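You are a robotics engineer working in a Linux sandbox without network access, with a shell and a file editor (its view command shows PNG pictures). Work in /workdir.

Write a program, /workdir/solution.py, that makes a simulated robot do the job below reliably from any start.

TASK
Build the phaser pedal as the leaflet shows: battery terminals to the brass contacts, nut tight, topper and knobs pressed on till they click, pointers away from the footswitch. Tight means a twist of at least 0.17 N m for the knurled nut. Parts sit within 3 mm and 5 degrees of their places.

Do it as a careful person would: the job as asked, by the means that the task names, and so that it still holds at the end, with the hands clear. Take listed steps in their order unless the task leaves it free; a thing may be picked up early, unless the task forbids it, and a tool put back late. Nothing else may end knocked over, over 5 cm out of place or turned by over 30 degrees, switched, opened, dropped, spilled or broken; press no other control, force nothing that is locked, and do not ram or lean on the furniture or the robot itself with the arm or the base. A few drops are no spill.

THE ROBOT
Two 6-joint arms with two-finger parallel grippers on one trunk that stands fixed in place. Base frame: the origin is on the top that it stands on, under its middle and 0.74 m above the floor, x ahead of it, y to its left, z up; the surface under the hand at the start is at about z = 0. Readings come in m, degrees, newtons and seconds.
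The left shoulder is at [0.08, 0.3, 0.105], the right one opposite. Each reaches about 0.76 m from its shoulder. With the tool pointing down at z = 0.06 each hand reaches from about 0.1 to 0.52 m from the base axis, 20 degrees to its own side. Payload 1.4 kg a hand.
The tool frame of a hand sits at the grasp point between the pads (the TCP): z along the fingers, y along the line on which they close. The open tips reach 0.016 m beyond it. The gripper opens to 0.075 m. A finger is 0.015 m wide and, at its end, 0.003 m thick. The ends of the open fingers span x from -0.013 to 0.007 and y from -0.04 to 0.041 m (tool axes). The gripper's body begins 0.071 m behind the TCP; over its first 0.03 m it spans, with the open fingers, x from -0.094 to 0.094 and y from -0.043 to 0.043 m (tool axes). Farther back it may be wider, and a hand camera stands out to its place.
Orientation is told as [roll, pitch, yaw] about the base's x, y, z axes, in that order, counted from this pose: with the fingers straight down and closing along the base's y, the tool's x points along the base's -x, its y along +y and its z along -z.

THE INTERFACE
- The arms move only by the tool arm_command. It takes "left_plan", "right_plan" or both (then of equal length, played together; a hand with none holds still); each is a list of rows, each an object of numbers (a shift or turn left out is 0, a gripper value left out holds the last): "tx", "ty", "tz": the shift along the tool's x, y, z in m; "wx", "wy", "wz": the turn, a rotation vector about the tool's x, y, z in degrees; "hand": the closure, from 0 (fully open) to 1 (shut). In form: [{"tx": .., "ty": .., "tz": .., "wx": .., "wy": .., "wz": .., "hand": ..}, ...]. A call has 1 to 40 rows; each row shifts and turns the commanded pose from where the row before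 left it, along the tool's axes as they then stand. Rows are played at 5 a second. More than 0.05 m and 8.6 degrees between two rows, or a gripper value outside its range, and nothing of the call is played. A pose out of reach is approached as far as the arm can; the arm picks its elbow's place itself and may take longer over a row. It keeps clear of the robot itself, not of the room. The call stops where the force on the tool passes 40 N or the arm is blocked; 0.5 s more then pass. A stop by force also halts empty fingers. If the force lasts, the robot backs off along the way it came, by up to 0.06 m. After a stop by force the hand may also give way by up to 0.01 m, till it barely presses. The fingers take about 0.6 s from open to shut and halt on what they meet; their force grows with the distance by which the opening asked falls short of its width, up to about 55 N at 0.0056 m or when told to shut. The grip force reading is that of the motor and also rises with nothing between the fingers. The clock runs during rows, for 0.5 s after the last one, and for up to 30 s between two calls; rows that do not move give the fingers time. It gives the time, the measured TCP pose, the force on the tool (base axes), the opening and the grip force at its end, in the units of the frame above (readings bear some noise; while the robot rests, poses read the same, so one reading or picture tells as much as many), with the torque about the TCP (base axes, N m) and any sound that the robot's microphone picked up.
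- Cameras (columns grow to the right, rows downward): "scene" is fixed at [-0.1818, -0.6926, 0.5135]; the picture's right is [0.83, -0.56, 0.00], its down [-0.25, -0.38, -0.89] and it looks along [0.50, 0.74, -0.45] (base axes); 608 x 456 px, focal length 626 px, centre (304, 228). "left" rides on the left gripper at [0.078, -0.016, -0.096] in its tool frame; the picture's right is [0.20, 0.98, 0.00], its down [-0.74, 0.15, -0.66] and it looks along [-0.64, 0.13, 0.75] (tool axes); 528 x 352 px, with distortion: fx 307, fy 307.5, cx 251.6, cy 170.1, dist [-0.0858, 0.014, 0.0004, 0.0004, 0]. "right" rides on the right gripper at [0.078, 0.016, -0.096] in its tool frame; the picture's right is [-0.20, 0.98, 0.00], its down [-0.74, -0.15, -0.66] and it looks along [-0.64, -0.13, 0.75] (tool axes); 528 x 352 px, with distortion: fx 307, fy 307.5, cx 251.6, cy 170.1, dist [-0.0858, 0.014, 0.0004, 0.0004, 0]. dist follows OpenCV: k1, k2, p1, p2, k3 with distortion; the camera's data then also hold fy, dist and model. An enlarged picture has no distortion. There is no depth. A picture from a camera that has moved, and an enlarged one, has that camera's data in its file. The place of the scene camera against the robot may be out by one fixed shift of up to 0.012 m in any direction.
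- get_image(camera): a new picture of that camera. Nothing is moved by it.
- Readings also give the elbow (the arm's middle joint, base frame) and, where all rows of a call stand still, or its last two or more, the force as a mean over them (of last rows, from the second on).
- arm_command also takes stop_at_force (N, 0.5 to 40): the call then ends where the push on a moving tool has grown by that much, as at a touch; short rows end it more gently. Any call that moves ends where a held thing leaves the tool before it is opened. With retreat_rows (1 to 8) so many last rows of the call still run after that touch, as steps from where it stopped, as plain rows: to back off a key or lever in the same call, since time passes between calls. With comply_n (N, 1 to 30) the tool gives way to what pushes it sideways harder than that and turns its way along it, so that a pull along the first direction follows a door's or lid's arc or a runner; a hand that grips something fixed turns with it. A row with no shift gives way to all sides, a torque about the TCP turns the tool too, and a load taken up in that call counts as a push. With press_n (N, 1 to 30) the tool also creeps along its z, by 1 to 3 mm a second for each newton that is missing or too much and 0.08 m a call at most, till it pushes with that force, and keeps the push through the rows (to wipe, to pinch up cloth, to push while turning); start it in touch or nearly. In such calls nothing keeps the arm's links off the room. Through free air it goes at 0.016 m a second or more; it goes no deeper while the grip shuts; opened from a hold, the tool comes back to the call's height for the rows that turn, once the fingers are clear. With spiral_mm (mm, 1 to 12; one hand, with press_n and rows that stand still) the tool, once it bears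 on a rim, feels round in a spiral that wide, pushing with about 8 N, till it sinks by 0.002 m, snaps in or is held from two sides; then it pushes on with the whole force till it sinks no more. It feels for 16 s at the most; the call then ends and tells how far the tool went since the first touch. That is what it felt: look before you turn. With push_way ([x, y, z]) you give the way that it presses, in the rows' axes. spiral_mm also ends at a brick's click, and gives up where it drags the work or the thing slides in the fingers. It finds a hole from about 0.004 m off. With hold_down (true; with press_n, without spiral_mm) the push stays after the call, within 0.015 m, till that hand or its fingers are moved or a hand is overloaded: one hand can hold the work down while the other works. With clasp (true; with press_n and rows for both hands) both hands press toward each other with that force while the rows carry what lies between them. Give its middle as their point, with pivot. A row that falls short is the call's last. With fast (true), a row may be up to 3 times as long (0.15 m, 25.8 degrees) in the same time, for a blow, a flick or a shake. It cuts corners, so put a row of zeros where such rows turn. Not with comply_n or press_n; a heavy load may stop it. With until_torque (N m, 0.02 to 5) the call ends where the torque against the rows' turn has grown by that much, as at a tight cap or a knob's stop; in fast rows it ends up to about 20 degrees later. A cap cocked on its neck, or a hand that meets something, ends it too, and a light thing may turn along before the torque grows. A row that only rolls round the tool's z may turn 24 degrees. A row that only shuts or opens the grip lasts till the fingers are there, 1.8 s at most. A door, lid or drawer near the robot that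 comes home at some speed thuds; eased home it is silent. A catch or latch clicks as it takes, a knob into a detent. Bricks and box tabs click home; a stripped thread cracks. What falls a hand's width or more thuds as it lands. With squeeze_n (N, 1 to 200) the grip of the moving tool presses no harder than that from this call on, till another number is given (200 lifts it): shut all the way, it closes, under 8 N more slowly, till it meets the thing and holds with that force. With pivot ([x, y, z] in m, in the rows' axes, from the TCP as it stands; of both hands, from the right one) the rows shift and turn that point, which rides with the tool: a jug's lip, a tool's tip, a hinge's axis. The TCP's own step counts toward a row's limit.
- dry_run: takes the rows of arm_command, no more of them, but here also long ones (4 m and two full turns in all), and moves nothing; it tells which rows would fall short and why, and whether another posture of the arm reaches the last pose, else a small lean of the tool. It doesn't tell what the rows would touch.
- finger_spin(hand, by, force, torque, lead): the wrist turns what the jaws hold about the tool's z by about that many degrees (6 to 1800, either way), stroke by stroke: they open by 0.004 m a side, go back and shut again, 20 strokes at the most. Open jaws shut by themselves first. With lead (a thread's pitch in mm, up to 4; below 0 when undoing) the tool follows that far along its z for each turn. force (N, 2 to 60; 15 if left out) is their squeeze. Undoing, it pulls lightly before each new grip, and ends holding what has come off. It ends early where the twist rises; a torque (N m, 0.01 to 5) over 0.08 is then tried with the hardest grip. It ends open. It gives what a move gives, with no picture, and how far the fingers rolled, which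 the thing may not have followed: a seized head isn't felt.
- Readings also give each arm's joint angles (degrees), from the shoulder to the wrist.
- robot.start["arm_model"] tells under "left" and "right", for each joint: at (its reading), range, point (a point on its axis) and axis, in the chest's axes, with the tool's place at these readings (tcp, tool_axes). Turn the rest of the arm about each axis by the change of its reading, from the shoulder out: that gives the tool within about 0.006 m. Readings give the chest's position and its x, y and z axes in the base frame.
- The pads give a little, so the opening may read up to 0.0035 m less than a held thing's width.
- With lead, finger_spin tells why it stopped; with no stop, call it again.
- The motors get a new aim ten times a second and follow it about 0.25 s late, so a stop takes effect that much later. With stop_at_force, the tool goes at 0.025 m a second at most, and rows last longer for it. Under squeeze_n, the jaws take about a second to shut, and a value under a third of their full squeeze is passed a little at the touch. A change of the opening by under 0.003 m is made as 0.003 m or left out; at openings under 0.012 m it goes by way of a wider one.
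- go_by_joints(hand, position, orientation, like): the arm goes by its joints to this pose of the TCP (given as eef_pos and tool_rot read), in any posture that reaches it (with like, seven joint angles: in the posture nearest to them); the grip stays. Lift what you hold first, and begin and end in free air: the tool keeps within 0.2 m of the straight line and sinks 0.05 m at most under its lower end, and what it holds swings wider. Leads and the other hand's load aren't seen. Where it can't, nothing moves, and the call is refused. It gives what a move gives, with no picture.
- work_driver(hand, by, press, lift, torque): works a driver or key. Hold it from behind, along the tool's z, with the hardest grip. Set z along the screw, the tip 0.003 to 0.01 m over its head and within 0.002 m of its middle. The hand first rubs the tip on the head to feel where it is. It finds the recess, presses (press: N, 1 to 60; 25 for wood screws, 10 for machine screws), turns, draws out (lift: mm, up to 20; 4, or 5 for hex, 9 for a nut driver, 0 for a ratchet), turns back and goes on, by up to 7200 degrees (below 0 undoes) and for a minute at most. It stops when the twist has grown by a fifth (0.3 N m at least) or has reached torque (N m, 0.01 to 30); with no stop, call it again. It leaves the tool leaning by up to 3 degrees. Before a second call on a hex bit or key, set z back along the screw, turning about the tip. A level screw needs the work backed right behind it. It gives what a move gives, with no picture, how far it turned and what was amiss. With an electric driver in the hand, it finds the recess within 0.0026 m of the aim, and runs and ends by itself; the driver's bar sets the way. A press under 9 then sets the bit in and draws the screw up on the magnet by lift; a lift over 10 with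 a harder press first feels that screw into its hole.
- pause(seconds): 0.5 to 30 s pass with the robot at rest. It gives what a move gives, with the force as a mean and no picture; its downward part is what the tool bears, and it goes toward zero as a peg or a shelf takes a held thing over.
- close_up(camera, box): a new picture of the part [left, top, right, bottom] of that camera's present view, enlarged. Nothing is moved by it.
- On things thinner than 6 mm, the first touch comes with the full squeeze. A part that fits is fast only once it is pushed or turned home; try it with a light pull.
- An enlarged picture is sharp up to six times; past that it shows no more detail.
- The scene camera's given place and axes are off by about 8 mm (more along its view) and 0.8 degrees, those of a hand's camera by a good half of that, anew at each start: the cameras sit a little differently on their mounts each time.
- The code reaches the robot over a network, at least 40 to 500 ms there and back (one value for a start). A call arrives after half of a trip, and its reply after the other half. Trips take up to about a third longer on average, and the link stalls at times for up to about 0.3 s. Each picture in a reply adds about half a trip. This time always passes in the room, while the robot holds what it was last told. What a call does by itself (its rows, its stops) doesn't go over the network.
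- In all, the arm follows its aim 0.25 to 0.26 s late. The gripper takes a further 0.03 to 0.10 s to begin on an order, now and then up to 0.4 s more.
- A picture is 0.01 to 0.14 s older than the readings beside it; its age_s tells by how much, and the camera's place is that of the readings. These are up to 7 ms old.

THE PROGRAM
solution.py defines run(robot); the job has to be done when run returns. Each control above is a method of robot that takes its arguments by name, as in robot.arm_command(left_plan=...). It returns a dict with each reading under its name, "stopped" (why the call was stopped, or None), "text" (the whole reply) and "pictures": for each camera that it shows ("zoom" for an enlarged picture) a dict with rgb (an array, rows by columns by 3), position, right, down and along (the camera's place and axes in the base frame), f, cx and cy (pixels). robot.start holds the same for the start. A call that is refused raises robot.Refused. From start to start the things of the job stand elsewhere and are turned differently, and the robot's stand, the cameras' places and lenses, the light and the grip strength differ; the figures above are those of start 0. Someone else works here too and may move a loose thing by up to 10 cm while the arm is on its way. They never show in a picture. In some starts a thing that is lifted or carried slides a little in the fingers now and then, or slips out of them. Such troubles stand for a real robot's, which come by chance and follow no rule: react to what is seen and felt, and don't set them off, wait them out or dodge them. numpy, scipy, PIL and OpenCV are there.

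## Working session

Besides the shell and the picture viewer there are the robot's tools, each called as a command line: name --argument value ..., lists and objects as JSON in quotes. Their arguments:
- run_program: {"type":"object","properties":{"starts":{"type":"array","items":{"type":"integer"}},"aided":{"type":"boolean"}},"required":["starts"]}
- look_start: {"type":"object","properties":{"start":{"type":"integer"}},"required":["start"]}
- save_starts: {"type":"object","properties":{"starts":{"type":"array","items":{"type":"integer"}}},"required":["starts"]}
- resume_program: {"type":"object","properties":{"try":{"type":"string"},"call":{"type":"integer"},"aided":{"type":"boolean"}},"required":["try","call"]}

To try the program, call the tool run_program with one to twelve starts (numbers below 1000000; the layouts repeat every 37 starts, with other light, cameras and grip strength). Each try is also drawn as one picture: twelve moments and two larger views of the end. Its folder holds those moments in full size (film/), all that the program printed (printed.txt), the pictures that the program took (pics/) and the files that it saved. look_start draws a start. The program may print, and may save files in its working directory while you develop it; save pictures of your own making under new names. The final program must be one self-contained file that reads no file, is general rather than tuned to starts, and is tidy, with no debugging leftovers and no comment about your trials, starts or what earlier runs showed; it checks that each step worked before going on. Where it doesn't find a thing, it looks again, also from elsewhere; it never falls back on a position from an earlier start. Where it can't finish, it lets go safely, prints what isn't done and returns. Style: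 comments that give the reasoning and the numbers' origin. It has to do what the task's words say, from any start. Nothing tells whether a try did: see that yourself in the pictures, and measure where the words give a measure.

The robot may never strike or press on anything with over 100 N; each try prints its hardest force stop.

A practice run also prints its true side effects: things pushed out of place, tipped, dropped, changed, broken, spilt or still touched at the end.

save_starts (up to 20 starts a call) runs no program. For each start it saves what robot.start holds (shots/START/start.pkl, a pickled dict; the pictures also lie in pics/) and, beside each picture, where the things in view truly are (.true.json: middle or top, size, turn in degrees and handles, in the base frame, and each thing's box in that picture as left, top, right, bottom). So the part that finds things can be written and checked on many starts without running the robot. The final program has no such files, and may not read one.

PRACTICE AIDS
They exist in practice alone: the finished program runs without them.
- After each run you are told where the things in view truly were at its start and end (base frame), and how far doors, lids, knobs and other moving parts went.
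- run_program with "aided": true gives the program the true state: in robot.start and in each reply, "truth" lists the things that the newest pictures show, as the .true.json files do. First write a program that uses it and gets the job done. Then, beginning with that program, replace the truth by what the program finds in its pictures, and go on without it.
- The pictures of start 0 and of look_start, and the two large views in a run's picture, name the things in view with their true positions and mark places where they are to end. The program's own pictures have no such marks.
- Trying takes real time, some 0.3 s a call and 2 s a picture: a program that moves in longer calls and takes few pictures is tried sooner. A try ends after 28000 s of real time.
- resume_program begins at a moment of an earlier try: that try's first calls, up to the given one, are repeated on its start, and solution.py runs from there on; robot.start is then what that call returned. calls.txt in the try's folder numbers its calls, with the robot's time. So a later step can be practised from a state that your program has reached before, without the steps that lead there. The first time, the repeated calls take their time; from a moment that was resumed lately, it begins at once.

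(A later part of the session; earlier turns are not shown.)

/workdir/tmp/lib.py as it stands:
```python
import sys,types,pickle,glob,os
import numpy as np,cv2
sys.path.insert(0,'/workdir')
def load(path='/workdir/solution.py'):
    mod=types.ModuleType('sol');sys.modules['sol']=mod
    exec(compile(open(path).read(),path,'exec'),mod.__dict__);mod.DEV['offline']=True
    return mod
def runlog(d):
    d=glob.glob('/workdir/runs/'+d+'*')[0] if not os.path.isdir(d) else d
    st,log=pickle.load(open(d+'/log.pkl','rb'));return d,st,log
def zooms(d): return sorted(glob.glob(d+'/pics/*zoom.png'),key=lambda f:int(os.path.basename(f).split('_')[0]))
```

```bash
cd /workdir/runs; t(){ awk -v a=$2 -v b=$3 '$1>=a && $1<=b' 034_start$1/trace.txt | grep -v "fingers \|rival\|CHECKP\|dry every\|see base\|see shell" | cut -c1-${4:-200}; echo; }; t 74 103 137 250 | head -32; t 76 199 263 | head -50
```

```text
103 112.3 TROUBLE DROPPED battery
109 117.3    see circuit board l59 0.41/0.78 s20 len 684 d[-0.33 -2.46 -1.22  0.09 -0.03  0.37]
112 124.9    see circuit board l61 0.46/0.75 s2 len 756 d[-0.07 -0.93 -0.42 -0.25 -0.09  0.01]
113 124.9    found fallen battery l62 0.46/0.72 at [355.78 187.52  15.56] t179 y-109.9
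115 124.9   shift battery by left 0 rest 110.0 past 5.0 leans 36 35 to [288.26 201.35  23.6 ] y-120
118 136.8    see battery l63 0.54/0.87 s7 len 139 d[-2.02  2.22  0.78  0.14  0.21  0.05]
118 136.8    see circuit board l63 0.44/0.74 s1 len 450 d[-0.09  0.07  0.28  0.11  0.14 -0.  ]
119 136.8    see battery l64 0.59/0.84 s14 len 140 d[-0.06 -0.14  2.42 -0.2  -0.13 -0.15]
119 136.8   pick battery: miss [ -0.97   1.5  -82.81   0.19   0.11  -0.37] doubt [0.17 0.19 0.58 0.44 0.36 0.17]
121 139.2    see battery l65 0.59/0.84 s3 len 140 d[-0.82 -0.11  0.46 -0.    0.38  0.01]
121 139.2   pick battery: miss [  0.6    0.45 -21.72  -0.11   0.25  -0.03] doubt [0.1  0.12 0.51 0.44 0.36 0.17]
123 140.6    see battery l66 0.59/0.81 s3 len 139 d[-0.   -0.07 -0.66  0.03  0.4   0.05]
123 140.6   pick battery: miss [ 0.53 -0.04 -8.07 -0.39  0.14  0.76] doubt [0.1  0.11 0.46 0.43 0.35 0.16]
125 142.0    see battery l67 0.52/0.82 s10 len 140 d[ 0.73  0.53 -0.55  0.04  0.31  0.14]
125 142.0   pick battery: miss [-0.27 -0.84 -7.83 -0.7   0.68  0.8 ] doubt [0.09 0.11 0.43 0.42 0.33 0.15]
127 143.4    see battery l68 0.57/0.82 s5 len 140 d[ 0.33 -0.04 -0.84  0.03  0.24  0.1 ]
127 143.4   pick battery: miss [-0.81 -1.02 -7.12 -1.48  0.6   0.95] doubt [0.09 0.11 0.43 0.41 0.32 0.15]
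129 144.8    see battery l69 0.54/0.83 s8 len 140 d[-0.42 -0.11 -0.94  0.    0.21  0.12]
129 144.8   pick battery: miss [-0.93 -1.19 -6.72 -1.62  0.39  0.83] doubt [0.09 0.11 0.43 0.4  0.32 0.15]
131 146.1    see battery l70 0.56/0.83 s5 len 140 d[-0.05 -0.14 -0.9  -0.03  0.2   0.06]
131 146.1   pick battery: miss [-1.13 -1.58 -6.72 -1.35  0.54  0.71] doubt [0.09 0.11 0.42 0.39 0.31 0.15]
133 147.5    see battery l71 0.58/0.83 s4 len 140 d[ 0.17 -0.11 -0.74 -0.05  0.17  0.05]
133 147.5   pick battery: miss [-1.29 -1.92 -6.73 -1.13  0.58  0.41] doubt [0.09 0.11 0.42 0.39 0.3  0.15]
135 150.8       arm_command squeeze_n=40 F[-2.6 -2.1 14.9] M[0.17 0.47 0.08] w43.4 None | 
135 150.8   gripped battery: opening 43.4
136 150.8    see battery l72 0.54/0.82 s5 len 114 d[-0.89  1.39 -0.11 -0.05 -0.24 -0.59]
136 150.8   held battery: [-5.61 -0.2   3.33 -0.83 -1.21  0.09]
137 155.2 TROUBLE the left hand was held up on its way
137 155.2 TROUBLE the left hand cannot reach over [281. 194.]
137 155.2 TROUBLE the left hand cannot reach over [281. 194.]
137 155.2 TROUBLE the left hand cannot reach over [281. 194.]
137 155.2 TROUBLE the left hand cannot reach over [281. 194.]
199 322.7 TROUBLE DROPPED circuit board
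206 329.4    found fallen circuit board l96 0.34/0.77 at [278.45 198.43   7.92] t0 y-51.1
207 329.4   grip circuit board 0 0 14
207 329.4   standby 380 -20 12 20 [  99.52 -159.32  203.82]
210 343.9    see circuit board l97 0.49/0.74 s10 len 864 d[-0.35  0.54 -1.36 -0.25  0.18  0.24]
211 343.9    see circuit board l98 0.55/0.78 s1 len 826 d[ 0.06 -0.04 -0.43 -0.08  0.02  0.02]
211 343.9   pick circuit board: miss [  0.39   0.61 -85.39   0.22  -0.11   0.41] doubt [0.2  0.18 0.37 0.12 0.12 0.13]
213 347.8    see circuit board l99 0.52/0.80 s3 len 866 d[ 0.25  0.44 -0.73  0.12  0.04 -0.01]
213 347.8   pick circuit board: miss [  1.51  -0.4  -46.35   0.    -0.55  -0.03] doubt [0.18 0.15 0.36 0.13 0.13 0.14]
215 350.8    see circuit board l100 0.52/0.80 s3 len 846 d[-0.   -0.74 -0.65  0.02 -0.    0.01]
215 350.8   pick circuit board: miss [  0.89  -0.72 -13.95   0.02  -0.11  -0.14] doubt [0.16 0.13 0.31 0.13 0.13 0.14]
217 353.1    see circuit board l101 0.50/0.80 s8 len 844 d[-0.23 -0.14 -1.04 -0.01  0.01 -0.08]
217 353.1   pick circuit board: miss [  0.85  -0.68 -13.77   0.01  -0.13  -0.1 ] doubt [0.16 0.13 0.29 0.12 0.12 0.13]
219 355.6    see circuit board l102 0.50/0.80 s31 len 844 d[-1.83  0.41 -2.04  0.11  0.22 -0.16]
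219 355.6   pick circuit board: miss [  0.58  -0.49 -13.18  -0.1   -0.26  -0.17] doubt [0.16 0.13 0.3  0.12 0.12 0.15]
221 358.2    see circuit board l103 0.42/0.79 s191 len 844 d[ 1.97 -1.01 -5.46 -0.    0.06 -0.03] FAILED
221 358.2 TROUBLE the circuit board is no longer where it was
229 368.0    found fallen circuit board l105 0.29/0.77 at [276.75 199.11   7.43] t1 y-50.7
230 368.0   grip circuit board 0 0 14
230 368.0   standby 380 -20 12 20 [  99.38 -159.14  203.82]
233 382.1    see circuit board l106 0.47/0.73 s6 len 856 d[ 1.23 -0.88 -1.3   0.07 -0.07 -0.05]
234 382.1    see circuit board l107 0.53/0.79 s7 len 821 d[ 0.01  0.02 -0.44 -0.07 -0.22 -0.14]
234 382.1   pick circuit board: miss [  0.93   0.38 -88.2    0.49   0.43   0.05] doubt [0.19 0.18 0.37 0.12 0.12 0.12]
236 385.9    see circuit board l108 0.53/0.79 s2 len 856 d[-0.01  0.53  0.14  0.11 -0.1   0.06]
236 385.9   pick circuit board: miss [ -0.3    0.91 -48.66   0.3   -0.18   0.01] doubt [0.17 0.15 0.36 0.13 0.13 0.13]
238 389.0    see circuit board l109 0.51/0.81 s3 len 850 d[-0.11  0.06 -0.87  0.07 -0.08 -0.05]
238 389.0   pick circuit board: miss [ -0.     0.26 -13.92   0.23   0.02   0.08] doubt [0.16 0.13 0.31 0.13 0.13 0.13]
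240 391.4    see circuit board l110 0.53/0.80 s4 len 845 d[-0.09 -0.32 -0.65  0.04 -0.02 -0.06]
240 391.4   pick circuit board: miss [  0.03   0.28 -13.84   0.27   0.14   0.05] doubt [0.15 0.12 0.29 0.12 0.12 0.13]
242 393.8    see circuit board l111 0.48/0.80 s26 len 849 d[-2.01  1.21 -1.83  0.1   0.2  -0.04]
242 393.8   pick circuit board: miss [ -0.27   0.4  -13.25   0.21  -0.07   0.02] doubt [0.15 0.12 0.29 0.12 0.12 0.15]
243 396.3       arm_command  F[-0.4  0.   2.7] M[ 0.05  0.11 -0.03] w60.1 stopped in row 3 (left hand): the force on the tool passed its limit at 40 N (the readings are from after the stop); the comma
243 396.3 TROUBLE the left hand was held up on its way
244 396.3   grip circuit board 0 0 14
244 396.3   standby 380 -20 12 20 [  99.28 -159.09  203.83]
245 398.8       arm_command  F[ 0.3  0.3 -0.7] M[0.   0.   0.02] w60.1 None | stops so far: 1, the hardest at 40 N
246 400.3       arm_command  F[-0.5  0.8 -1.5] M[-0.03 -0.04 -0.01] w60.1 None | stops so far: 1, the hardest at 40 N
247 400.3    see circuit board l112 0.39/0.73 s24 len 879 d[ 2.22  0.03  1.42  0.25 -0.12 -0.14]
248 400.3    see circuit board l113 0.54/0.79 s2 len 850 d[-0.15  0.14  0.43 -0.01  0.01  0.02]
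248 400.3   pick circuit board: miss [  2.33  -0.42 -84.62  -0.03   0.02   0.1 ] doubt [0.18 0.17 0.34 0.11 0.12 0.12]
249 404.0       arm_command  F[ 0.1 -0.1  0.2] M[-0.02  0.03 -0.03] w60.1 None | stops so far: 1, the hardest at 40 N
250 404.0    see circuit board l114 0.52/0.80 s5 len 864 d[ 0.87  0.53 -0.18  0.01 -0.01  0.13]
250 404.0   pick circuit board: miss [  0.93   0.24 -48.02  -0.01   0.09   0.01] doubt [0.17 0.14 0.35 0.12 0.13 0.13]
251 407.1       arm_command  F[ 1.2 -1.2 12.1] M[-0.16  0.33  0.05] w60.1 None | stops so far: 1, the hardest at 40 N
252 407.1    see circuit board l115 0.52/0.80 s3 len 847 d[-0.04  0.04 -0.92 -0.04 -0.    0.09]
252 407.1   pick circuit board: miss [  0.28   0.52 -13.96   0.16   0.09  -0.02] doubt [0.16 0.13 0.3  0.13 0.13 0.13]
253 409.5       arm_command  F[ 2.8 -1.5 21.2] M[-0.28  0.56  0.02] w60.1 None | stops so far: 1, the hardest at 40 N
254 409.5    see circuit board l116 0.53/0.80 s3 len 846 d[ 0.2  -0.13 -0.66  0.02 -0.02 -0.03]
254 409.5   pick circuit board: miss [  0.24   0.48 -13.68   0.37  -0.03  -0.04] doubt [0.15 0.12 0.28 0.12 0.12 0.13]
255 411.9       arm_command  F[ 1.1 -1.3 29.5] M[-0.43  0.8   0.03] w59.7 None | stops so far: 1, the hardest at 40 N
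```

```bash
cd /workdir/runs; grep -h "found fallen\|  shift " 034_start*/trace.txt | cut -c1-130 | awk '{$1="";$2="";print}' | uniq -w 42 | grep -v " t[0-3] y" | head -70
```

```text
  found fallen battery l62 0.46/0.72 at [355.78 187.52 15.56] t179 y-109.9
  shift battery by left 0 rest 110.0 past 5.0 leans 36 35 to [288.26 201.35 23.6 ] y-120
  found fallen battery l66 0.51/0.82 at [304.52 175.73 8.23] t4 y58.0
  found fallen battery l83 0.42/0.82 at [313.93 229.02 7.9 ] t4 y59.5
  found fallen circuit board l200 0.35/0.79 at [255.35 252.43 10.05] t13 y-115.5
  found fallen battery l63 0.48/0.79 at [324.29 234.52 18.12] t78 y133.7
  shift battery by left 180 rest -10.0 past 5.0 leans 33 35 to [277.29 230.75 8.22] y15
  found fallen circuit board l114 0.37/0.80 at [252. 189.64 10.44] t12 y-5.5
  found fallen circuit board l169 0.52/0.81 at [267.98 36.71 30.82] t121 y-102.7
  shift circuit board by left 180 rest 50.0 past 5.0 leans 36 35 to [350.08 181.33 32.05] y60
  found fallen circuit board l103 0.51/0.83 at [301.35 249.53 28.68] t102 y116.5
  shift circuit board by left 90 rest 40.0 past 5.0 leans 27 35 to [366.05 224.67 20.78] y-15
  shift circuit board by left 90 rest 90.0 past 5.0 leans 8 5 to [364.48 218.8 29. ] y35
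  found fallen circuit board l113 0.44/0.71 at [363.19 225.59 28.44] t103 y168.5
  shift circuit board by left 90 rest 30.0 past 5.0 leans 38 35 to [366.68 227.01 17.5 ] y-15
  found fallen battery l82 0.48/0.78 at [311.76 200.81 20.28] t91 y166.3
  shift battery by left 180 rest -20.0 past 5.0 leans 36 35 to [322.52 191.35 10.38] y30
  found fallen circuit board l128 0.33/0.80 at [246.25 182.71 12.35] t10 y51.7
  found fallen circuit board l135 0.28/0.80 at [265.32 197.13 9.75] t9 y-70.4
  found fallen circuit board l142 0.27/0.78 at [288.67 136.45 10.59] t9 y27.7
  found fallen battery l74 0.46/0.84 at [257.29 199.78 8.36] t4 y62.6
  found fallen circuit board l99 0.50/0.82 at [285.39 210.72 28.61] t102 y87.1
  shift circuit board by left 90 rest 90.0 past 5.0 leans 7 5 to [309.66 216.15 29. ] y-150
  found fallen circuit board l109 0.46/0.76 at [304.96 210.99 28.34] t102 y-7.6
  shift circuit board by left 90 rest 30.0 past 5.0 leans 37 35 to [301.01 192.37 17.5 ] y-30
  found fallen circuit board l128 0.33/0.78 at [215.49 195.37 9.57] t8 y-76.4
  found fallen circuit board l151 0.34/0.81 at [193.67 207.25 13.39] t8 y-22.9
  found fallen circuit board l105 0.32/0.79 at [278.84 246.21 9.77] t8 y-104.5
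  found fallen battery l66 0.40/0.75 at [335.58 227.06 20.49] t91 y31.1
  shift battery by left 0 rest -20.0 past 5.0 leans 36 35 to [240.81 232.41 10.38] y-0
  found fallen circuit board l131 0.32/0.77 at [278.25 202.83 12.08] t9 y-76.0
  found fallen circuit board l138 0.37/0.78 at [271.41 206.78 12.25] t8 y-71.5
```

```bash
cd /workdir/runs; t(){ awk -v a=$2 -v b=$3 '$1>=a && $1<=b' 034_start$1/trace.txt | grep -v "fingers \|rival\|CHECKP\|dry every\|see shell\|pick " | cut -c1-${4:-200}; echo; }; t 81 22 78 150 | grep -v "see \(base\|circ\|batt\|second\)" | head -48; cat > ../tmp/fz.py <<'EOF'
from lib import *
for d in sorted(glob.glob('/workdir/runs/03[34]_*')):
    d,st,log=runlog(d);v={'left':[],'right':[]}
    for e in log:
        if e[0]=='call' and e[1]=='arm_command':
            s='left' if 'left_plan' in e[2] else 'right'
            if 25<1000*e[3][s+'_eef_pos'][2] and (1000*e[3][s+'_eef_pos'][2]>95 or e[3][s+'_gripper_width']>.066): v[s].append(e[3][s+'_force'][2])
    print(d[-2:],*[np.quantile(v[s],[0,.5,.97,1]).round(1) for s in v],end=' | ')
EOF
cd ../tmp; python3 fz.py
```

```text
 22  30.9    see cream knob r17 0.31/0.71 s1 len 52 d[ 0.49  0.31 -0.79  0.06  0.01 -0.  ]
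 23  30.9   grip first jack -90 0 14
 23  30.9   standby 380 -20 0 20 [ 130.66 -188.06  203.58]
 26  38.6    see first jack l18 0.49/0.80 s3 len 144 d[ 0.23 -0.49  0.99  0.06 -0.17 -0.1 ]
 27  38.6    see first jack l19 0.54/0.81 s6 len 145 d[-0.12  0.13  0.51 -0.27  0.25 -0.25]
 29  41.5    see first jack l20 0.51/0.81 s5 len 143 d[-0.4   0.59  0.22 -0.32  0.17 -0.09]
 31  43.1    see first jack l21 0.51/0.80 s3 len 141 d[-0.22  0.33  0.08 -0.28  0.1   0.  ]
 32  45.1       arm_command squeeze_n=25.0 F[ 0.1 -1.1  0.8] M[ 0.   -0.02 -0.02] w15.4 None | 
 32  45.1   gripped first jack: opening 15.4
 33  45.1    see first jack l22 0.48/0.82 s1 len 67 d[ 0.26 -0.29 -0.07 -0.69  0.09 -0.01]
 33  45.1   held first jack: [-1.06  0.33 -1.6  -0.31 -1.07 -0.39]
 35  49.8    see first jack l23 0.52/0.84 s1 len 66 d[ 0.1  -0.07 -0.11 -0.03 -0.04  0.2 ]
 36  49.8    see first jack r24 0.46/0.70 s2 len 91 d[-0.16  0.15  0.35  0.25  0.06  0.08]
 36  49.8   watch first jack: miss [-1.43 -1.89 80.82 -8.78 -1.06 -0.2 ] doubt [0.18 0.16 0.19 0.35 0.57 0.42]
 38  52.7    see first jack l25 0.52/0.84 s0 len 67 d[ 0.03 -0.07 -0.1  -0.08  0.03 -0.04]
 39  52.7    see first jack r26 0.27/0.66 s8 len 76 d[-0.08  0.48  0.48  0.12  0.19 -0.09]
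 39  52.7   watch first jack: miss [-1.85 -0.2  17.96  0.08  0.17 -0.24] doubt [0.09 0.08 0.11 0.32 0.52 0.28]
 41  54.8    see first jack l27 0.51/0.80 s1 len 84 d[ 0.01 -0.03 -0.07 -0.09  0.09 -0.04]
 42  54.8    see first jack r28 0.31/0.61 s1 len 74 d[-0.04  0.07  0.13  0.08  0.17 -0.12]
 42  54.8   watch first jack: miss [-2.38  2.02  7.86  0.69  0.38 -0.14] doubt [0.07 0.07 0.1  0.23 0.36 0.21]
 44  57.1    see first jack l29 0.52/0.81 s0 len 84 d[ 0.01 -0.03 -0.06 -0.05  0.01 -0.01]
 45  57.1    see first jack r30 0.32/0.70 s4 len 72 d[-0.07  0.19  0.36  0.08  0.09 -0.04]
 45  57.1   watch first jack: miss [-1.45  0.48  7.56  0.33  0.45 -0.01] doubt [0.07 0.07 0.1  0.2  0.29 0.17]
 47  59.1    see first jack l31 0.52/0.82 s1 len 84 d[ 0.02 -0.01 -0.06 -0.03  0.02 -0.04]
 48  59.1    see first jack r32 0.33/0.66 s1 len 74 d[-0.02  0.05  0.11  0.06  0.05 -0.03]
 48  59.1   watch first jack: miss [-0.64  0.87  7.58  0.48  0.17 -0.07] doubt [0.06 0.06 0.09 0.18 0.26 0.16]
 50  61.6    see first jack l33 0.52/0.81 s0 len 84 d[ 0.02 -0.02 -0.05 -0.01 -0.03 -0.01]
 51  61.6    see first jack r34 0.32/0.65 s2 len 72 d[-0.05  0.13  0.23  0.05  0.05 -0.02]
 51  61.6   watch first jack: miss [ 0.35  0.67  7.99 -0.22 -0.21 -0.04] doubt [0.06 0.06 0.1  0.17 0.24 0.15]
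 52  64.4   lowered first jack to 0.0: [ 0.25 -0.21  2.93 -0.33 -0.28 -0.04] F 2.8
 54  66.1    see first jack l35 0.46/0.81 s0 len 62 d[-0.09  0.08 -0.02 -0.09  0.33 -0.17]
 55  66.1    see first jack r36 0.29/0.71 s5 len 46 d[ 0.35 -0.78  2.16  6.98  3.42 -0.55]
 55  66.1   watch first jack: miss [ 0.34 -1.34  2.3   7.54  0.47 -0.7 ] doubt [0.36 0.29 0.49 1.15 1.49 0.75]
 55  66.1 first jack caught at [ 0.34 -1.34  2.3   7.54  0.47 -0.7 ]
 57  68.8    see first jack l37 0.29/0.70 s17 len 80 d[-1.46  2.68 -7.35  6.31  3.37  0.93]
 58  68.8    see first jack r38 0.26/0.71 s17 len 80 d[  0.94  -1.66   5.47 -11.83  -5.28   0.64]
 58  68.8   watch first jack: miss [-1.26  0.95 11.49 -5.98  0.57  1.34] doubt [0.35 0.27 0.39 0.82 1.39 0.58]
 60  70.8    see first jack l39 0.43/0.82 s12 len 84 d[ 0.19 -0.3  -0.09 -1.05 -1.58 -0.85]
 61  70.8    see first jack r40 0.41/0.70 s1 len 75 d[0.   0.01 0.19 0.15 0.06 0.05]
 61  70.8   watch first jack: miss [ 2.07 -1.01 20.99 -2.46 -1.06 -0.53] doubt [0.11 0.09 0.11 0.32 0.48 0.28]
 63  72.9    see first jack l41 0.49/0.80 s3 len 85 d[ 0.05 -0.09 -0.12 -0.27 -0.2  -0.17]
 64  72.9    see first jack r42 0.35/0.65 s0 len 73 d[-0.02  0.03  0.04  0.07  0.05 -0.02]
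 64  72.9   watch first jack: miss [ 1.31 -0.91 11.68 -0.38 -0.51 -0.16] doubt [0.08 0.08 0.1  0.25 0.37 0.22]
 66  74.9    see first jack l43 0.51/0.78 s2 len 84 d[ 0.01 -0.06 -0.1  -0.17  0.03 -0.04]
 67  74.9    see first jack r44 0.32/0.63 s1 len 73 d[-0.01  0.01 -0.    0.1   0.07 -0.02]
 67  74.9   watch first jack: miss [-1.31  3.27  6.11  0.81  0.35 -0.16] doubt [0.07 0.07 0.1  0.21 0.31 0.18]
 69  77.0    see first jack l45 0.51/0.80 s1 len 84 d[ 0.03 -0.04 -0.07 -0.09 -0.06 -0.03]
 70  77.0    see first jack r46 0.36/0.68 s1 len 72 d[-0.03  0.05  0.12  0.06  0.05 -0.02]
37 [-4.   0.4  2.2  2.4] [-6.5 -0.2  1.2  2.2] | 39 [-4.7  0.5  2.8  3. ] [-4.3 -0.4  1.2  1.7] | 40 [-2.   0.6  2.6  2.9] [-3.5  0.1  1.6  1.6] | 43 [-3.4  0.   2.4  3.9] [-4.3  0.   3.   3.7] | 44 [-3.8 -0.1  3.   3.3] [-3.1 -0.3  3.1  3.4] | 46 [-4.7  0.   1.8  2.1] [-3.5 -0.7  1.9  2.8] | 47 [-5.1 -0.2  1.4  2.7] [-3.9  0.2  1.3  2.5] | 48 [-2.4  0.2  2.7  2.7] [-3.1 -0.2  1.7  2.7] | 51 [-3.4  0.   2.1  3.1] [-3.   0.2  1.3  1.4] | 52 [-1.4 -0.4  1.3  1.4] [-2.9 -0.2  1.3  1.5] | 53 [-2.3 -0.4  1.1  1.2] [-4.8 -0.3  3.1  3.6] | 54 [-3.6  0.1  2.9  3.1] [-3.5 -0.3  1.9  2.5] | 74 [-1.9  0.2  1.7  1.7] [-0.6 -0.1  2.6  2.8] | 76 [-4.5 -0.9  1.9  3.4] [-4.1  0.   2.8  3.2] | 78 [-3.8 -0.3  2.3  3.1] [-5.7  0.7  2.1  2.4] | 79 [-2.5 -0.7  2.6  3.8] [-1.6 -0.4  2.1  2.6] | 80 [-4.8 -0.2  2.2  2.8] [-2.2  0.1  1.3  1.4] | 81 [-5.3  0.3  2.5  3.6] [-2.1  0.3  1.2  1.5] | 82 [-4.6 -0.4  2.2  3.4] [-2.5  0.3  1.4  3.8] | 84 [-3.  -0.3  0.9  1.2] [-1.5  0.7  1.4  1.5] | 86 [-4.4 -0.2  2.2  3.8] [-4.7 -0.3  2.   2.4] | 88 [-4.1 -0.5  2.4  3.4] [-3.1  0.5  1.2  1.2] | 89 [-3.7 -0.3  1.1  1.8] [-1.8  0.3  2.5  2.9] | 91 [-2.7 -0.3  3.1  3.5] [-3.9 -0.1  2.7  4.2] | 
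```

```bash
cd /workdir && wc -l src/*.py && cat src/e_arm.py
```

```text
   178 src/a_geom.py
   125 src/b_edges.py
   101 src/c_belief.py
   193 src/d_parts.py
   273 src/e_arm.py
   413 src/f_eyes.py
   551 src/g_job.py
    16 src/h_run.py
   105 src/z_dev.py
  1955 total
from b_edges import *
from c_belief import *


# ---------------------------------------------------------------------------------------------
# The arms.
# ---------------------------------------------------------------------------------------------

class Trouble(Exception):
    """A step could not be done."""


def camera_pose(data):
    out = pose(1000 * np.array(data["position"]))
    out[:3, :3] = Rotation.from_matrix(np.c_[data["right"], data["down"], data["along"]]).as_matrix()
    return out


WIDEST = 75.0       # the gripper's opening
TIP = 16.0          # how far the fingertips reach beyond the TCP


class Arm(Uncertain):
    """One arm. Its true pose is its reading, corrected by six joint offsets and by the momentary slack."""

    JOINTS = [0, 1, 3, 4, 5, 6]     # the third of the seven readings is not a joint
    # Friction lets each joint rest about this far (degrees) behind its aim, either way.
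    PLAY = np.array([0.13, 0.25, 0.25, 0.22, 0.20, 0.15])
    # The joints act as springs of 80 and 10 N m a radian: their lag against the force read under a steady push.
    STIFFNESS = np.radians([80, 80, 80, 10, 10, 10])
    # What constant offsets leave unexplained: backlash and bending, which change as the arm moves.
    SLACK = np.array([0.9, 0.9, 0.9, 0.25, 0.25, 0.25])

    def __init__(self, robot, belief, side):
        self.robot, self.belief, self.side = robot, belief, side
        self.sign = 1 if side == "left" else -1
        start = robot.start
        model, chest = start["arm_model"][side], 1000 * np.array(start["chest position"])
        self.zero = np.array(model["at"])[self.JOINTS]
        self.range = np.array(model["range"])[self.JOINTS]
        self.points = chest + 1000 * np.array(model["point"])[self.JOINTS]
        axes = np.array(model["axis"])[self.JOINTS]
        self.axes = axes / np.linalg.norm(axes, axis=1, keepdims=True)
        self.home = pose(chest + 1000 * np.array(model["tcp"]))
        self.home[:3, :3] = Rotation.from_matrix(np.array(model["tool_axes"]).T).as_matrix()

        # The tool is said to lie 2 to 6 degrees from its reading: about 2 degrees a joint.
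        self.offsets, self.slack = np.zeros(6), np.zeros(6)
        self.offset_slot = belief.claim(np.full(6, 2.0), self.correct_offsets)
        self.slack_slot = belief.claim(self.SLACK, self.correct_slack)
        self.q = self.zero
        self.take(start)
        self.aim = self.q
        self.load, self.load_width, self.heard = None, 0.0, []

        self.lens = start["pictures"][side]
        self.told_mount = inv(self.chain(self.q)[0]) @ camera_pose(self.lens)
        self.camera = Frame(belief, self, self.told_mount, [6, 6, 6, 0.6, 0.6, 0.6])

    def correct_offsets(self, step):
        self.offsets = self.offsets + step

    def correct_slack(self, step):
        self.slack = self.slack + step

    def chain(self, q):
        """The tool's pose at these joint angles, and how it moves per degree of each joint."""
        link, points, axes = np.eye(4), [], []
        for point, axis, angle in zip(self.points, self.axes, np.radians(q - self.zero)):
            points.append(apply(link, point))
            axes.append(link[:3, :3] @ axis)
            turn = np.eye(4)
            turn[:3, :3] = cv2.Rodrigues(axis * angle)[0]
            turn[:3, 3] = point - turn[:3, :3] @ point
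            link = link @ turn
        tool = link @ self.home
        return tool, np.c_[np.radians(np.cross(axes, tool[:3, 3] - points)), axes].T

    def solve(self, tool, q):
        """The joint angles near q that give this pose, and how far they miss it."""
        for _ in range(40):
            now, rates = self.chain(q)
            miss = gap(tool, now)
            if norm(miss) < 1e-3:
                break
            step = np.linalg.solve(rates.T @ rates + 1e-3 * np.eye(6), rates.T @ miss)
            q = q + step * min(1, 20 / np.abs(step).max())
        return wrap(q), norm(miss)

    def pose(self):
        return nudge(self.chain(self.q + self.offsets)[0], self.slack)

    def rates(self):
        out = np.zeros((6, len(self.belief.cov)))
        out[:, self.offset_slot] = self.chain(self.q + self.offsets)[1]
        out[:, self.slack_slot] = np.eye(6)
        return out

    def joints_for(self, tool):
        """The joint readings at which the tool truly has this pose; None where it is out of reach."""
        # The search starts from the rest posture, swung toward the goal with the wrist rolled to suit.
        way = tool[:2, 3] - self.points[0, :2]
        swing = np.degrees(np.arctan2(way[1], way[0]))
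        guess = np.r_[-self.sign * swing, self.zero[1:5], self.sign * wrap(yaw_of(tool) - swing)]
        q, miss = self.solve(nudge(tool, -self.slack), guess)
        q = q - self.offsets
        inside = np.all((q > self.range[:, 0] + 1.5) & (q < self.range[:, 1] - 1.5))
        return q if miss < 0.1 and inside else None

    def reaches(self, *tools):
        return all(self.joints_for(tool) is not None for tool in tools)

    def take(self, reply):
        """Takes in the readings. The farther the arm has moved, the less holds of its slack."""
        roll, pitch, yaw = reply[self.side + "_tool_rot"]
        q = self.solve(hand_pose(1000 * np.array(reply[self.side + "_eef_pos"]), yaw, pitch, roll),
                       np.array(reply[self.side + "_joint angles"])[self.JOINTS])[0]
        self.forget(np.exp(-(8 + np.abs(q - self.q).sum()) / 150))      # the 8 stands for the reading's own noise
        self.q = q
        self.opening = 1000 * reply[self.side + "_gripper_width"]
        self.push, self.twist = reply[self.side + "_force"][2], reply[self.side + "_moment"][2]

    def forget(self, kept):
        self.slack = self.slack * kept
        self.belief.fade(self.slack_slot, kept, self.SLACK * np.sqrt(1 - kept ** 2))

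    def span(self):
        """The true gap between the fingers; on a load the pads give, and it reads less."""
        return self.opening if self.load is None else max(self.opening, self.load_width)

    def box_round(self, points, margin):
        """The box of the camera's view that holds these points with a margin (mm) round them."""
        lens, size = self.lens, np.array(self.lens["rgb"].shape[1::-1])
        local = apply(inv(self.camera.pose()), points)
        if local[:, 2].min() < 30:
            return None
        flat = np.clip(local[:, :2] / local[:, 2:], -1.3, 1.3)
        flat = flat * (1 + lens["dist"][0] * (flat ** 2).sum(1, keepdims=True))
        pixels = lens["f"] * flat + (lens["cx"], lens["cy"])
        wanted = np.ptp(pixels, axis=0) + 2 * margin * lens["f"] / local[:, 2].mean()
        half = size / 2 * np.clip((wanted / size).max(), 1 / 5.5, 1)       # sharp up to six times
        middle = np.clip((pixels.min(0) + pixels.max(0)) / 2, half, size - half)
        return np.r_[middle - half, middle + half]

    def picture(self, box=None):
        """The hand camera's view, or a box of it, without distortion."""
        self.forget(0.99)       # even at rest the joints creep, by some tenths of a millimetre a minute
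        height, width = self.lens["rgb"].shape[:2]
        box = [0, 0, width, height] if box is None else [int(round(v)) for v in box]
        return Picture(self.robot.close_up(camera=self.side, box=box)["pictures"]["zoom"], self.camera)

    def rows(self, path):
        """One row for each set of joint aims. Rows count from the last aim, not from where the arm is."""
        rows, last = [], self.chain(self.aim)[0]
        for q in path:
            now = self.chain(q)[0]
            step = inv(last) @ now
            turn = Rotation.from_matrix(step[:3, :3]).as_rotvec(degrees=True)
            rows.append(dict(zip(("tx", "ty", "tz", "wx", "wy", "wz"), map(float, np.r_[step[:3, 3] / 1000, turn]))))
            last = now
        return rows

    def call(self, control, rows, **options):
        try:
            return control(**{self.side + "_plan": rows}, **options)
        except self.robot.Refused as refusal:
            raise Trouble(f"the {self.side} arm refused a move ({refusal})") from refusal

    def clears(self, *tools):
        """Whether the arm can pass through these poses without meeting the robot's body; only the robot knows that."""
        aims = [self.aim] + [self.joints_for(tool) for tool in tools]
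        if any(q is None for q in aims):
            return False
        path = [q for a, b in zip(aims, aims[1:]) for q in np.linspace(a, b, 2 + int(np.abs(b - a).max() / 25))[1:]]
        text = self.call(self.robot.dry_run, self.rows(path))["text"]
        trace(f"   dry {text[:260]}")   #DEV
        return "fall short" not in text

    def play(self, path, opening=None, **options):
        rows = self.rows(path)
        if opening is not None:
            rows[0]["hand"] = float(np.clip(1 - opening / WIDEST, 0, 1))
        reply = self.call(self.robot.arm_command, rows, **options)
        self.take(reply)
        self.aim = self.q if reply["stopped"] else path[-1]
        self.heard += [line for line in reply["text"].splitlines() if line.startswith("heard")]
        # The pads give by 3.5 mm at most; fingers that have closed further than that have lost their hold.
        if self.load is not None and self.opening < self.load_width - 6:
            lost, self.load = self.load, None
            lost.lose(fallen=True)
            raise Trouble(f"the {lost.name} slipped out of the fingers")
        return reply

    def run(self, path, opening=None, **options):
        """Plays a path of any length and comes to rest."""
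        path = path + path[-1:]
        for first in range(0, len(path), 40):
            reply = self.play(path[first:first + 40], opening, **options)
            if reply["stopped"]:
                break
        return reply

    def stay(self, rows=1, opening=None, **options):
        return self.play([self.aim] * rows, opening, **options)

    def route(self, tools, pace):
        """Joint aims, one a row, through these true poses at no more than pace (mm a row)."""
        path, begin, last, lag = [], self.pose(), self.q, self.aim - self.q
        for tool in tools:
            end = self.joints_for(tool)
            if end is None:
                raise Trouble(f"the {self.side} hand cannot reach {tool[:3, 3].round()}")
            step = gap(tool, begin)
            # The aim leads each joint by its play, in the direction in which that joint has to go.
            moving = np.clip((end - last) / 0.15, -1, 1)
            lead = self.PLAY * moving + np.clip(lag, -self.PLAY, self.PLAY) * (1 - np.abs(moving))
            # A row may turn by 8.6 degrees; the eased middle of a leg is 1.3 times as fast as its mean.
            rates = np.array([self.chain(q)[1] @ (end + lead - last - lag) for q in np.linspace(last, end, 5)])
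            shift, turn = np.linalg.norm(rates.reshape(-1, 2, 3), axis=2).max(0)
            count = max(2, int(np.ceil(1.3 * max(shift / pace, turn / 7.8))))
            share = np.cumsum(np.minimum(np.sin(np.pi * (np.arange(count) + 0.5) / count), 0.7))
            for part in share / share[-1]:
                q = last + part * (end - last)
                # The TCP lies 44 mm off the wrist's axis; it keeps to a straight line, except in a wide swing.
                if norm(step[3:]) < 15 or norm(step[:3]) < 30:
                    midway = self.chain(q + self.offsets)[0]
                    midway[:3, 3] = begin[:3, 3] + part * step[:3] - self.slack[:3]
                    q = self.solve(midway, q + self.offsets)[0] - self.offsets
                path.append(q + lag + (lead - lag) * part)
            begin, last, lag = tool, end, lead
        return path

    def go(self, *tools, pace=35.0, opening=None, **options):
        """Moves through these true poses in free air."""
        reply = self.run(self.route(tools, pace), opening, **options)
        # More lag than friction explains is sag under a load; the next move makes up for it.
        self.aim = self.q + np.clip(self.aim - self.q, -1.5 * self.PLAY, 1.5 * self.PLAY)
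        if reply["stopped"] or norm(gap(tools[-1], self.pose())[:3]) > 25:
            raise Trouble(f"the {self.side} hand was held up on its way")

    def bearing(self, q, force):
        """How far beyond q the joints must aim for the tool to push straight down, without leaning or sliding."""
        return -force * np.degrees(self.chain(q + self.offsets)[1][2]) / 1000 / self.STIFFNESS

    def press(self, tool, force, pace=5.0, **options):
        """Moves the aim at pace (mm a row) to where the tool would push that hard at this true pose."""
        q = self.joints_for(tool)
        if q is None:
            raise Trouble(f"the {self.side} hand cannot reach {tool[:3, 3].round()}")
        return self.ease(q + self.bearing(q, force), pace, **options)

    def ease(self, aim, pace, **options):
        way = norm(gap(self.chain(aim)[0], self.chain(self.aim)[0]))
        return self.run(list(np.linspace(self.aim, aim, 2 + int(way / pace)))[1:], **options)

    def relax(self, opening=None):
        """Takes the push off, and only then opens the fingers."""
        if np.any(np.abs(self.aim - self.q) > 2 * self.PLAY):
            self.ease(self.q, 8.0)
        return self.stay(1, opening)

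    def roll(self, begin, by, twirl, force=0.0, **options):
        """Turns the tool about its own axis from the true pose begin, at twirl degrees a row, pushing with a force."""
        count = int(np.ceil(abs(by) / twirl)) + 1
        share = np.cumsum(np.r_[0, 0.5, np.ones(count - 2), 0.5])
        aims = [self.joints_for(begin @ pose(yaw=turn)) for turn in by * share / share[-1]]
        if any(q is None for q in aims):
            raise Trouble(f"the {self.side} hand cannot turn that far")
        lead = self.PLAY * np.clip(np.gradient(aims, axis=0) / 0.05, -1, 1)
        path = np.array([q + ahead + self.bearing(q, force) for q, ahead in zip(aims, lead)])
        # What differs at the outset is made up over the first rows.
        path += np.outer(np.maximum(1 - np.arange(len(path)) / min(4, count), 0), self.aim - path[0])
        return self.run(list(path[1:]), fast=twirl > 8, **options)
```

```bash
cd /workdir && cat src/d_parts.py
```

```text
from a_geom import *


# ---------------------------------------------------------------------------------------------
# The kit. Sizes are measured from enlarged pictures of the parts. Each part's origin is the
# middle of its underside; x runs from the footswitch to the knobs and y to the left of that.
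# ---------------------------------------------------------------------------------------------

PLATE = 5.5                                     # the base plate's top, on which jacks, battery and shell stand
JACK_SEATS = [(28.0, -14.2), (28.0, 14.2)]
BATTERY_SEAT = (-19.0, 0.0)
STANDOFFS, STANDOFF_TOP, PIN_TOP = (3.0, 60.0), 25.6, 32.5
BOARD_X = 31.5
FOOTSWITCH_X, BUSHING_TOP, PLUNGER_TOP = -49.0, 57.3, 66.0
POTS = [(19.0, 0.0), (46.0, -14.0), (46.0, 14.0)]      # MIX, DEPTH, SPEED
SHAFT_TOP = 59.6
SHELL_HEIGHT = 42.0
TOPPER_FOOT, KNOB_FOOT = 57.9, 48.9             # where these sit once they have clicked


def add_pocket(shape, x, y, half_x, half_y, top, wall=2.06, bevel=1.12):
    outer = [rect(x - half_x, x + half_x, y - half_y, y + half_y, z) for z in (PLATE, top)]
    inner = [rect(x - half_x + wall, x + half_x - wall, y - half_y + wall, y + half_y - wall, z)
             for z in (PLATE, top - bevel)]
    for outline, weight in zip(outer + inner, (0.7, 1, 0.5, 1)):
        shape.loop(outline, weight)
    for k in range(4):
        shape.solid(*[outline[[k, (k + 1) % 4]] for outline in outer + inner])


def base_shape():
    shape = Shape()
    shape.box(-74.8, 74.8, -31.8, 31.8, 0, PLATE, (0.3, 0, 1))
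    for x, y in JACK_SEATS:
        add_pocket(shape, x, y, 10.33, 11.34, 10.47)
    add_pocket(shape, *BATTERY_SEAT, 15.53, 25.58, 11.44)
    for side in (-1, 1):
        x = BATTERY_SEAT[0] + side * 6.53
        shape.box(x - 3, x + 3, -24.9, -23.9, 11, 17.4, (0, 1, 1))
        for y in (-22.5, 22.5):
            x = side * 65.5
            shape.box(x - 3.07, x + 3.07, y - 3.07, y + 3.07, PLATE, 19.4)
            shape.prism(rect(x - 3.07, x + 3.07, y - 3.07, y + 3.07, 19.4),
                        rect(x - 1.1, x + 1.1, y - 1.1, y + 1.1, 21.5), (0, 0.5, 0.5))
    for x in STANDOFFS:
        shape.prism(ring(x, 0, PLATE, 4.18, 6), ring(x, 0, 24.3, 4.18, 6))
        shape.solid(ring(x, 0, 24.3, 4.18, 6), ring(x, 0, STANDOFF_TOP, 3.3, 6))
        shape.post(x, 0, STANDOFF_TOP, PIN_TOP - 1.5, 1.83, (0, 1, 0))
    x = FOOTSWITCH_X
    shape.box(x - 8.27, x + 8.27, -8.67, 8.67, PLATE, 42.5)
    shape.post(x, 0, 42.5, 55.4, 5.97, (1, 1, 0.5))
    shape.solid(ring(x, 0, 55.4, 5.97), ring(x, 0, BUSHING_TOP, 4.9))
    shape.post(x, 0, BUSHING_TOP, 64.1, 4.0, (0.5, 1, 0.5))
    shape.prism(ring(x, 0, 64.1, 4.0), ring(x, 0, 65.4, 3.03), (0, 0, 1))
    return shape


def jack_shape():
    shape, nose = Shape(), Shape()
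    shape.box(-8, 8, -9, 9, 0, 19.5)
    nose.post(0, 0, 0, 8.7, 5)
    nose.loop(ring(0, 0, 8.7, 3))
    return shape.add(nose, pose((0, -9, 10.2), roll=90))


def battery_shape():
    shape = Shape()
    shape.box(-12.8, 12.8, -21.1, 22.5, 0, 16.3)
    shape.loop([[-12.8, -11.4, 0], [-12.8, -11.4, 16.3], [12.8, -11.4, 16.3], [12.8, -11.4, 0]], closed=False)
    return shape


def board_shape():
    shape = Shape()
    shape.box(-34, 34, -23, 23, 0, 1.6, (0.5, 0, 1))
    for x in STANDOFFS:
        shape.loop(ring(x - BOARD_X, 0, 1.6, 2.69, 16))
    for x, y in POTS:
        x -= BOARD_X
        shape.post(x, y, 1.6, 9.8, 7.8)
        shape.prism(ring(x, y, 9.8, 7.8), ring(x, y, 11.2, 6.83), (0, 0, 0.7))
        shape.post(x, y, 11.2, 22.3, 4.23)
        shape.post(x, y, 22.3, 33, 3, (0.5, 1, 0.5))
        shape.prism(ring(x, y, 33, 3), ring(x, y, 34, 2), (0, 0, 0.7))
    shape.box(-27.1, -9.3, 12.1, 19.9, 1.6, 5.6)
    return shape


def shell_shape():
    shape = Shape()
    shape.box(-72, 72, -29.1, 29.1, 0, SHELL_HEIGHT)
    shape.loop(ring(FOOTSWITCH_X, 0, SHELL_HEIGHT, 6.57))
    for x, y in POTS:
        shape.loop(ring(x, y, SHELL_HEIGHT, 4.96))
    for y in (-29.1, 29.1):
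        shape.loop([[21.6, y, 0], [21.6, y, 17.3], [34.3, y, 17.3], [34.3, y, 0]], closed=False)
    return shape


def nut_shape():
    shape = Shape()
    shape.prism(ring(0, 0, 0, 12.63, 12), ring(0, 0, 9, 12.63, 12), (1, 0.3, 1))
    for z in (0, 9):
        shape.loop(ring(0, 0, z, 6.38))
    return shape


def topper_shape():
    shape = Shape()
    shape.post(0, 0, 0, 12, 10)
    shape.solid(ring(0, 0, 12, 10), ring(0, 0, 13.5, 6))
    shape.loop(ring(0, 0, 0, 4.3))
    return shape


def knob_shape():
    shape = Shape()
    shape.post(0, 0, 0, 16, 8)
    shape.prism(ring(0, 0, 16, 8), ring(0, 0, 17, 7), (0, 0, 0.7))
    shape.loop(rect(0.85, 7.5, -1, 1, 17.1), 2)
    shape.loop(ring(0, 0, 0, 3.3))
    return shape


def gripper_shape(opening):
    return shaped_gripper(round(float(opening), 1))


@lru_cache(maxsize=16)
def shaped_gripper(opening):
    """The two fingers, which flare away from the camera, and the body behind them (tool axes)."""
    levels = [rect(-3.4, 7.6, -0.45, 1.54, 16), rect(-27.6, 8.0, 0.37, 6.42, -12.9),
              rect(-45.4, 9.4, 1.0, 14.76, -35), rect(-59.8, 9.5, 1.48, 21.29, -52)]
    finger, shape = Shape(), Shape()
    for k in range(3):
        finger.prism(levels[k], levels[k + 1], (k == 0, 1, 0))
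    finger.solid(levels[3], rect(-94, 12, 1.5, 26, -71))
    for side in (-1, 1):
        shape.add(finger, np.diag([1, side, 1, 1]) @ pose((0, opening / 2, 0)))
    shape.solid(rect(-94, 20, -43, 43, -71), rect(-94, 20, -43, 43, -160))
    return shape


@dataclass(eq=False)
class Kind:
    """What is known beforehand of one kind of part."""
    shape: Shape
    colour: tuple           # log red/green, log blue/green and log green, as Picture.log has them; one or more
    mark: tuple             # a point at which that colour shows
    patch: float            # about how wide the colour is there
    dark: tuple = ()        # points that are darker than that colour, and tell which way round and up it is
    period: float = 360     # the turn after which it looks the same; 0 where it is round
    pointer: int = 0        # 1 where it has a light pointer, -1 where a dark one
    stands: tuple = (6.0, 3.0)      # the height of its underside, give or take: on its tray or else on the table
    width: float = 0.0      # across the faces by which it is held
    hold: tuple = ()        # where the fingertips go
    turns: tuple = (0, 180)     # the headings with which a hand can hold it
    pinches: tuple = ()     # heading, middle and width of each line along which it can be pinched to be shifted
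    tilts: tuple = ()       # by about how much it may lean after a fall
    squeeze: float = 25.0   # newtons
    entry: float = 0.0      # how far above its seat it first meets the pedal
    rest: float = 0.0       # how far above its seat it stops under a light push
    snaps: bool = False


ANY_WAY = range(-165, 181, 15)
BASE = Kind(base_shape(), (-0.26, 0.46, 4.3), (FOOTSWITCH_X, 0, 25), 18, stands=(1.5, 0.3))
JACK = Kind(jack_shape(), (0.07, -0.09, 4.15), (0, 0, 15), 16, tilts=(0, 30, 60, 90),
            width=16, hold=(0, 0, 8), turns=(-90, 90), entry=5.0,
            pinches=((90, (0, 0, 9.8), 16), (0, (0, -4.35, 10.2), 26.7)))
# Footswitch and standoff leave the fingers no room by the battery's middle, so it is held by its black cap.
BATTERY = Kind(battery_shape(), (0.39, -0.84, 4.9), (0, 5, 10), 26, tilts=(0, 25, 55, 90),
               dark=((0, -16, 16.3), (-12.8, -16, 8), (12.8, -16, 8)),
               width=25.6, hold=(0, -16.5, 7.3), turns=(-90,), squeeze=40, entry=6.0,
               pinches=((90, (0, 0.7, 8.2), 25.6), (0, (0, -0.4, 8.2), 45.8)))
# The board's green looks warmer where it faces the tray.
BOARD = Kind(board_shape(), ((-0.34, -0.43, 4.6), (-0.12, -0.47, 4.5)), (0, 0, 1.6), 46, stands=(15.0, 7.5),
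             tilts=(0, 20, 50, 100, 120, 180), width=46, hold=(15, 0, -5), entry=PIN_TOP - STANDOFF_TOP,
             pinches=((0, (14.5, 0, 0.8), 46), (90, (0, 0, 0.8), 68)))
SHELL = Kind(shell_shape(), (0.32, 0.47, 4.25), (0, 0, 36), 80, tilts=(0, 15, 35),
             dark=tuple((x, y, SHELL_HEIGHT) for x, y in POTS + [(FOOTSWITCH_X, 0)]),
             width=58.2, hold=(0, 0, 16), entry=23.0, pinches=((0, (0, 0, 21), 58.2),))
NUT = Kind(nut_shape(), (0.30, -0.68, 4.3), (0, 0, 7), 22, period=30, tilts=(0, 25, 55, 90),
           width=24.0, hold=(0, 0, 1.8), turns=ANY_WAY, squeeze=50, entry=19.0, rest=6.4,
           pinches=tuple((turn, (0, 0, 4.5), 24.0) for turn in range(15, 180, 30)))
ROUND = dict(period=0, tilts=(0, 25, 60, 90, 120, 155, 180), turns=ANY_WAY, squeeze=50, snaps=True)
TOPPER = Kind(topper_shape(), (0.24, -1.15, 5.05), (0, 0, 12), 18, width=20, hold=(0, 0, 3), entry=9.0, rest=1.3,
              pinches=tuple((turn, (0, 0, 6), 20) for turn in range(0, 180, 10)), **ROUND)
KNOB = dict(shape=knob_shape(), mark=(0, 0, 17), patch=14, width=16, hold=(0, 0, 4.5), entry=10.8, rest=1.0,
            pinches=tuple((turn, (0, 0, 8), 16) for turn in range(0, 180, 10)), **ROUND)
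BLACK_KNOB = Kind(colour=(0.07, -0.10, 4.05), pointer=1, **KNOB)
CREAM_KNOB = Kind(colour=(0.12, -0.22, 5.15), pointer=-1, **KNOB)
RED_KNOB = Kind(colour=(0.98, -0.15, 4.15), pointer=1, **KNOB)
```

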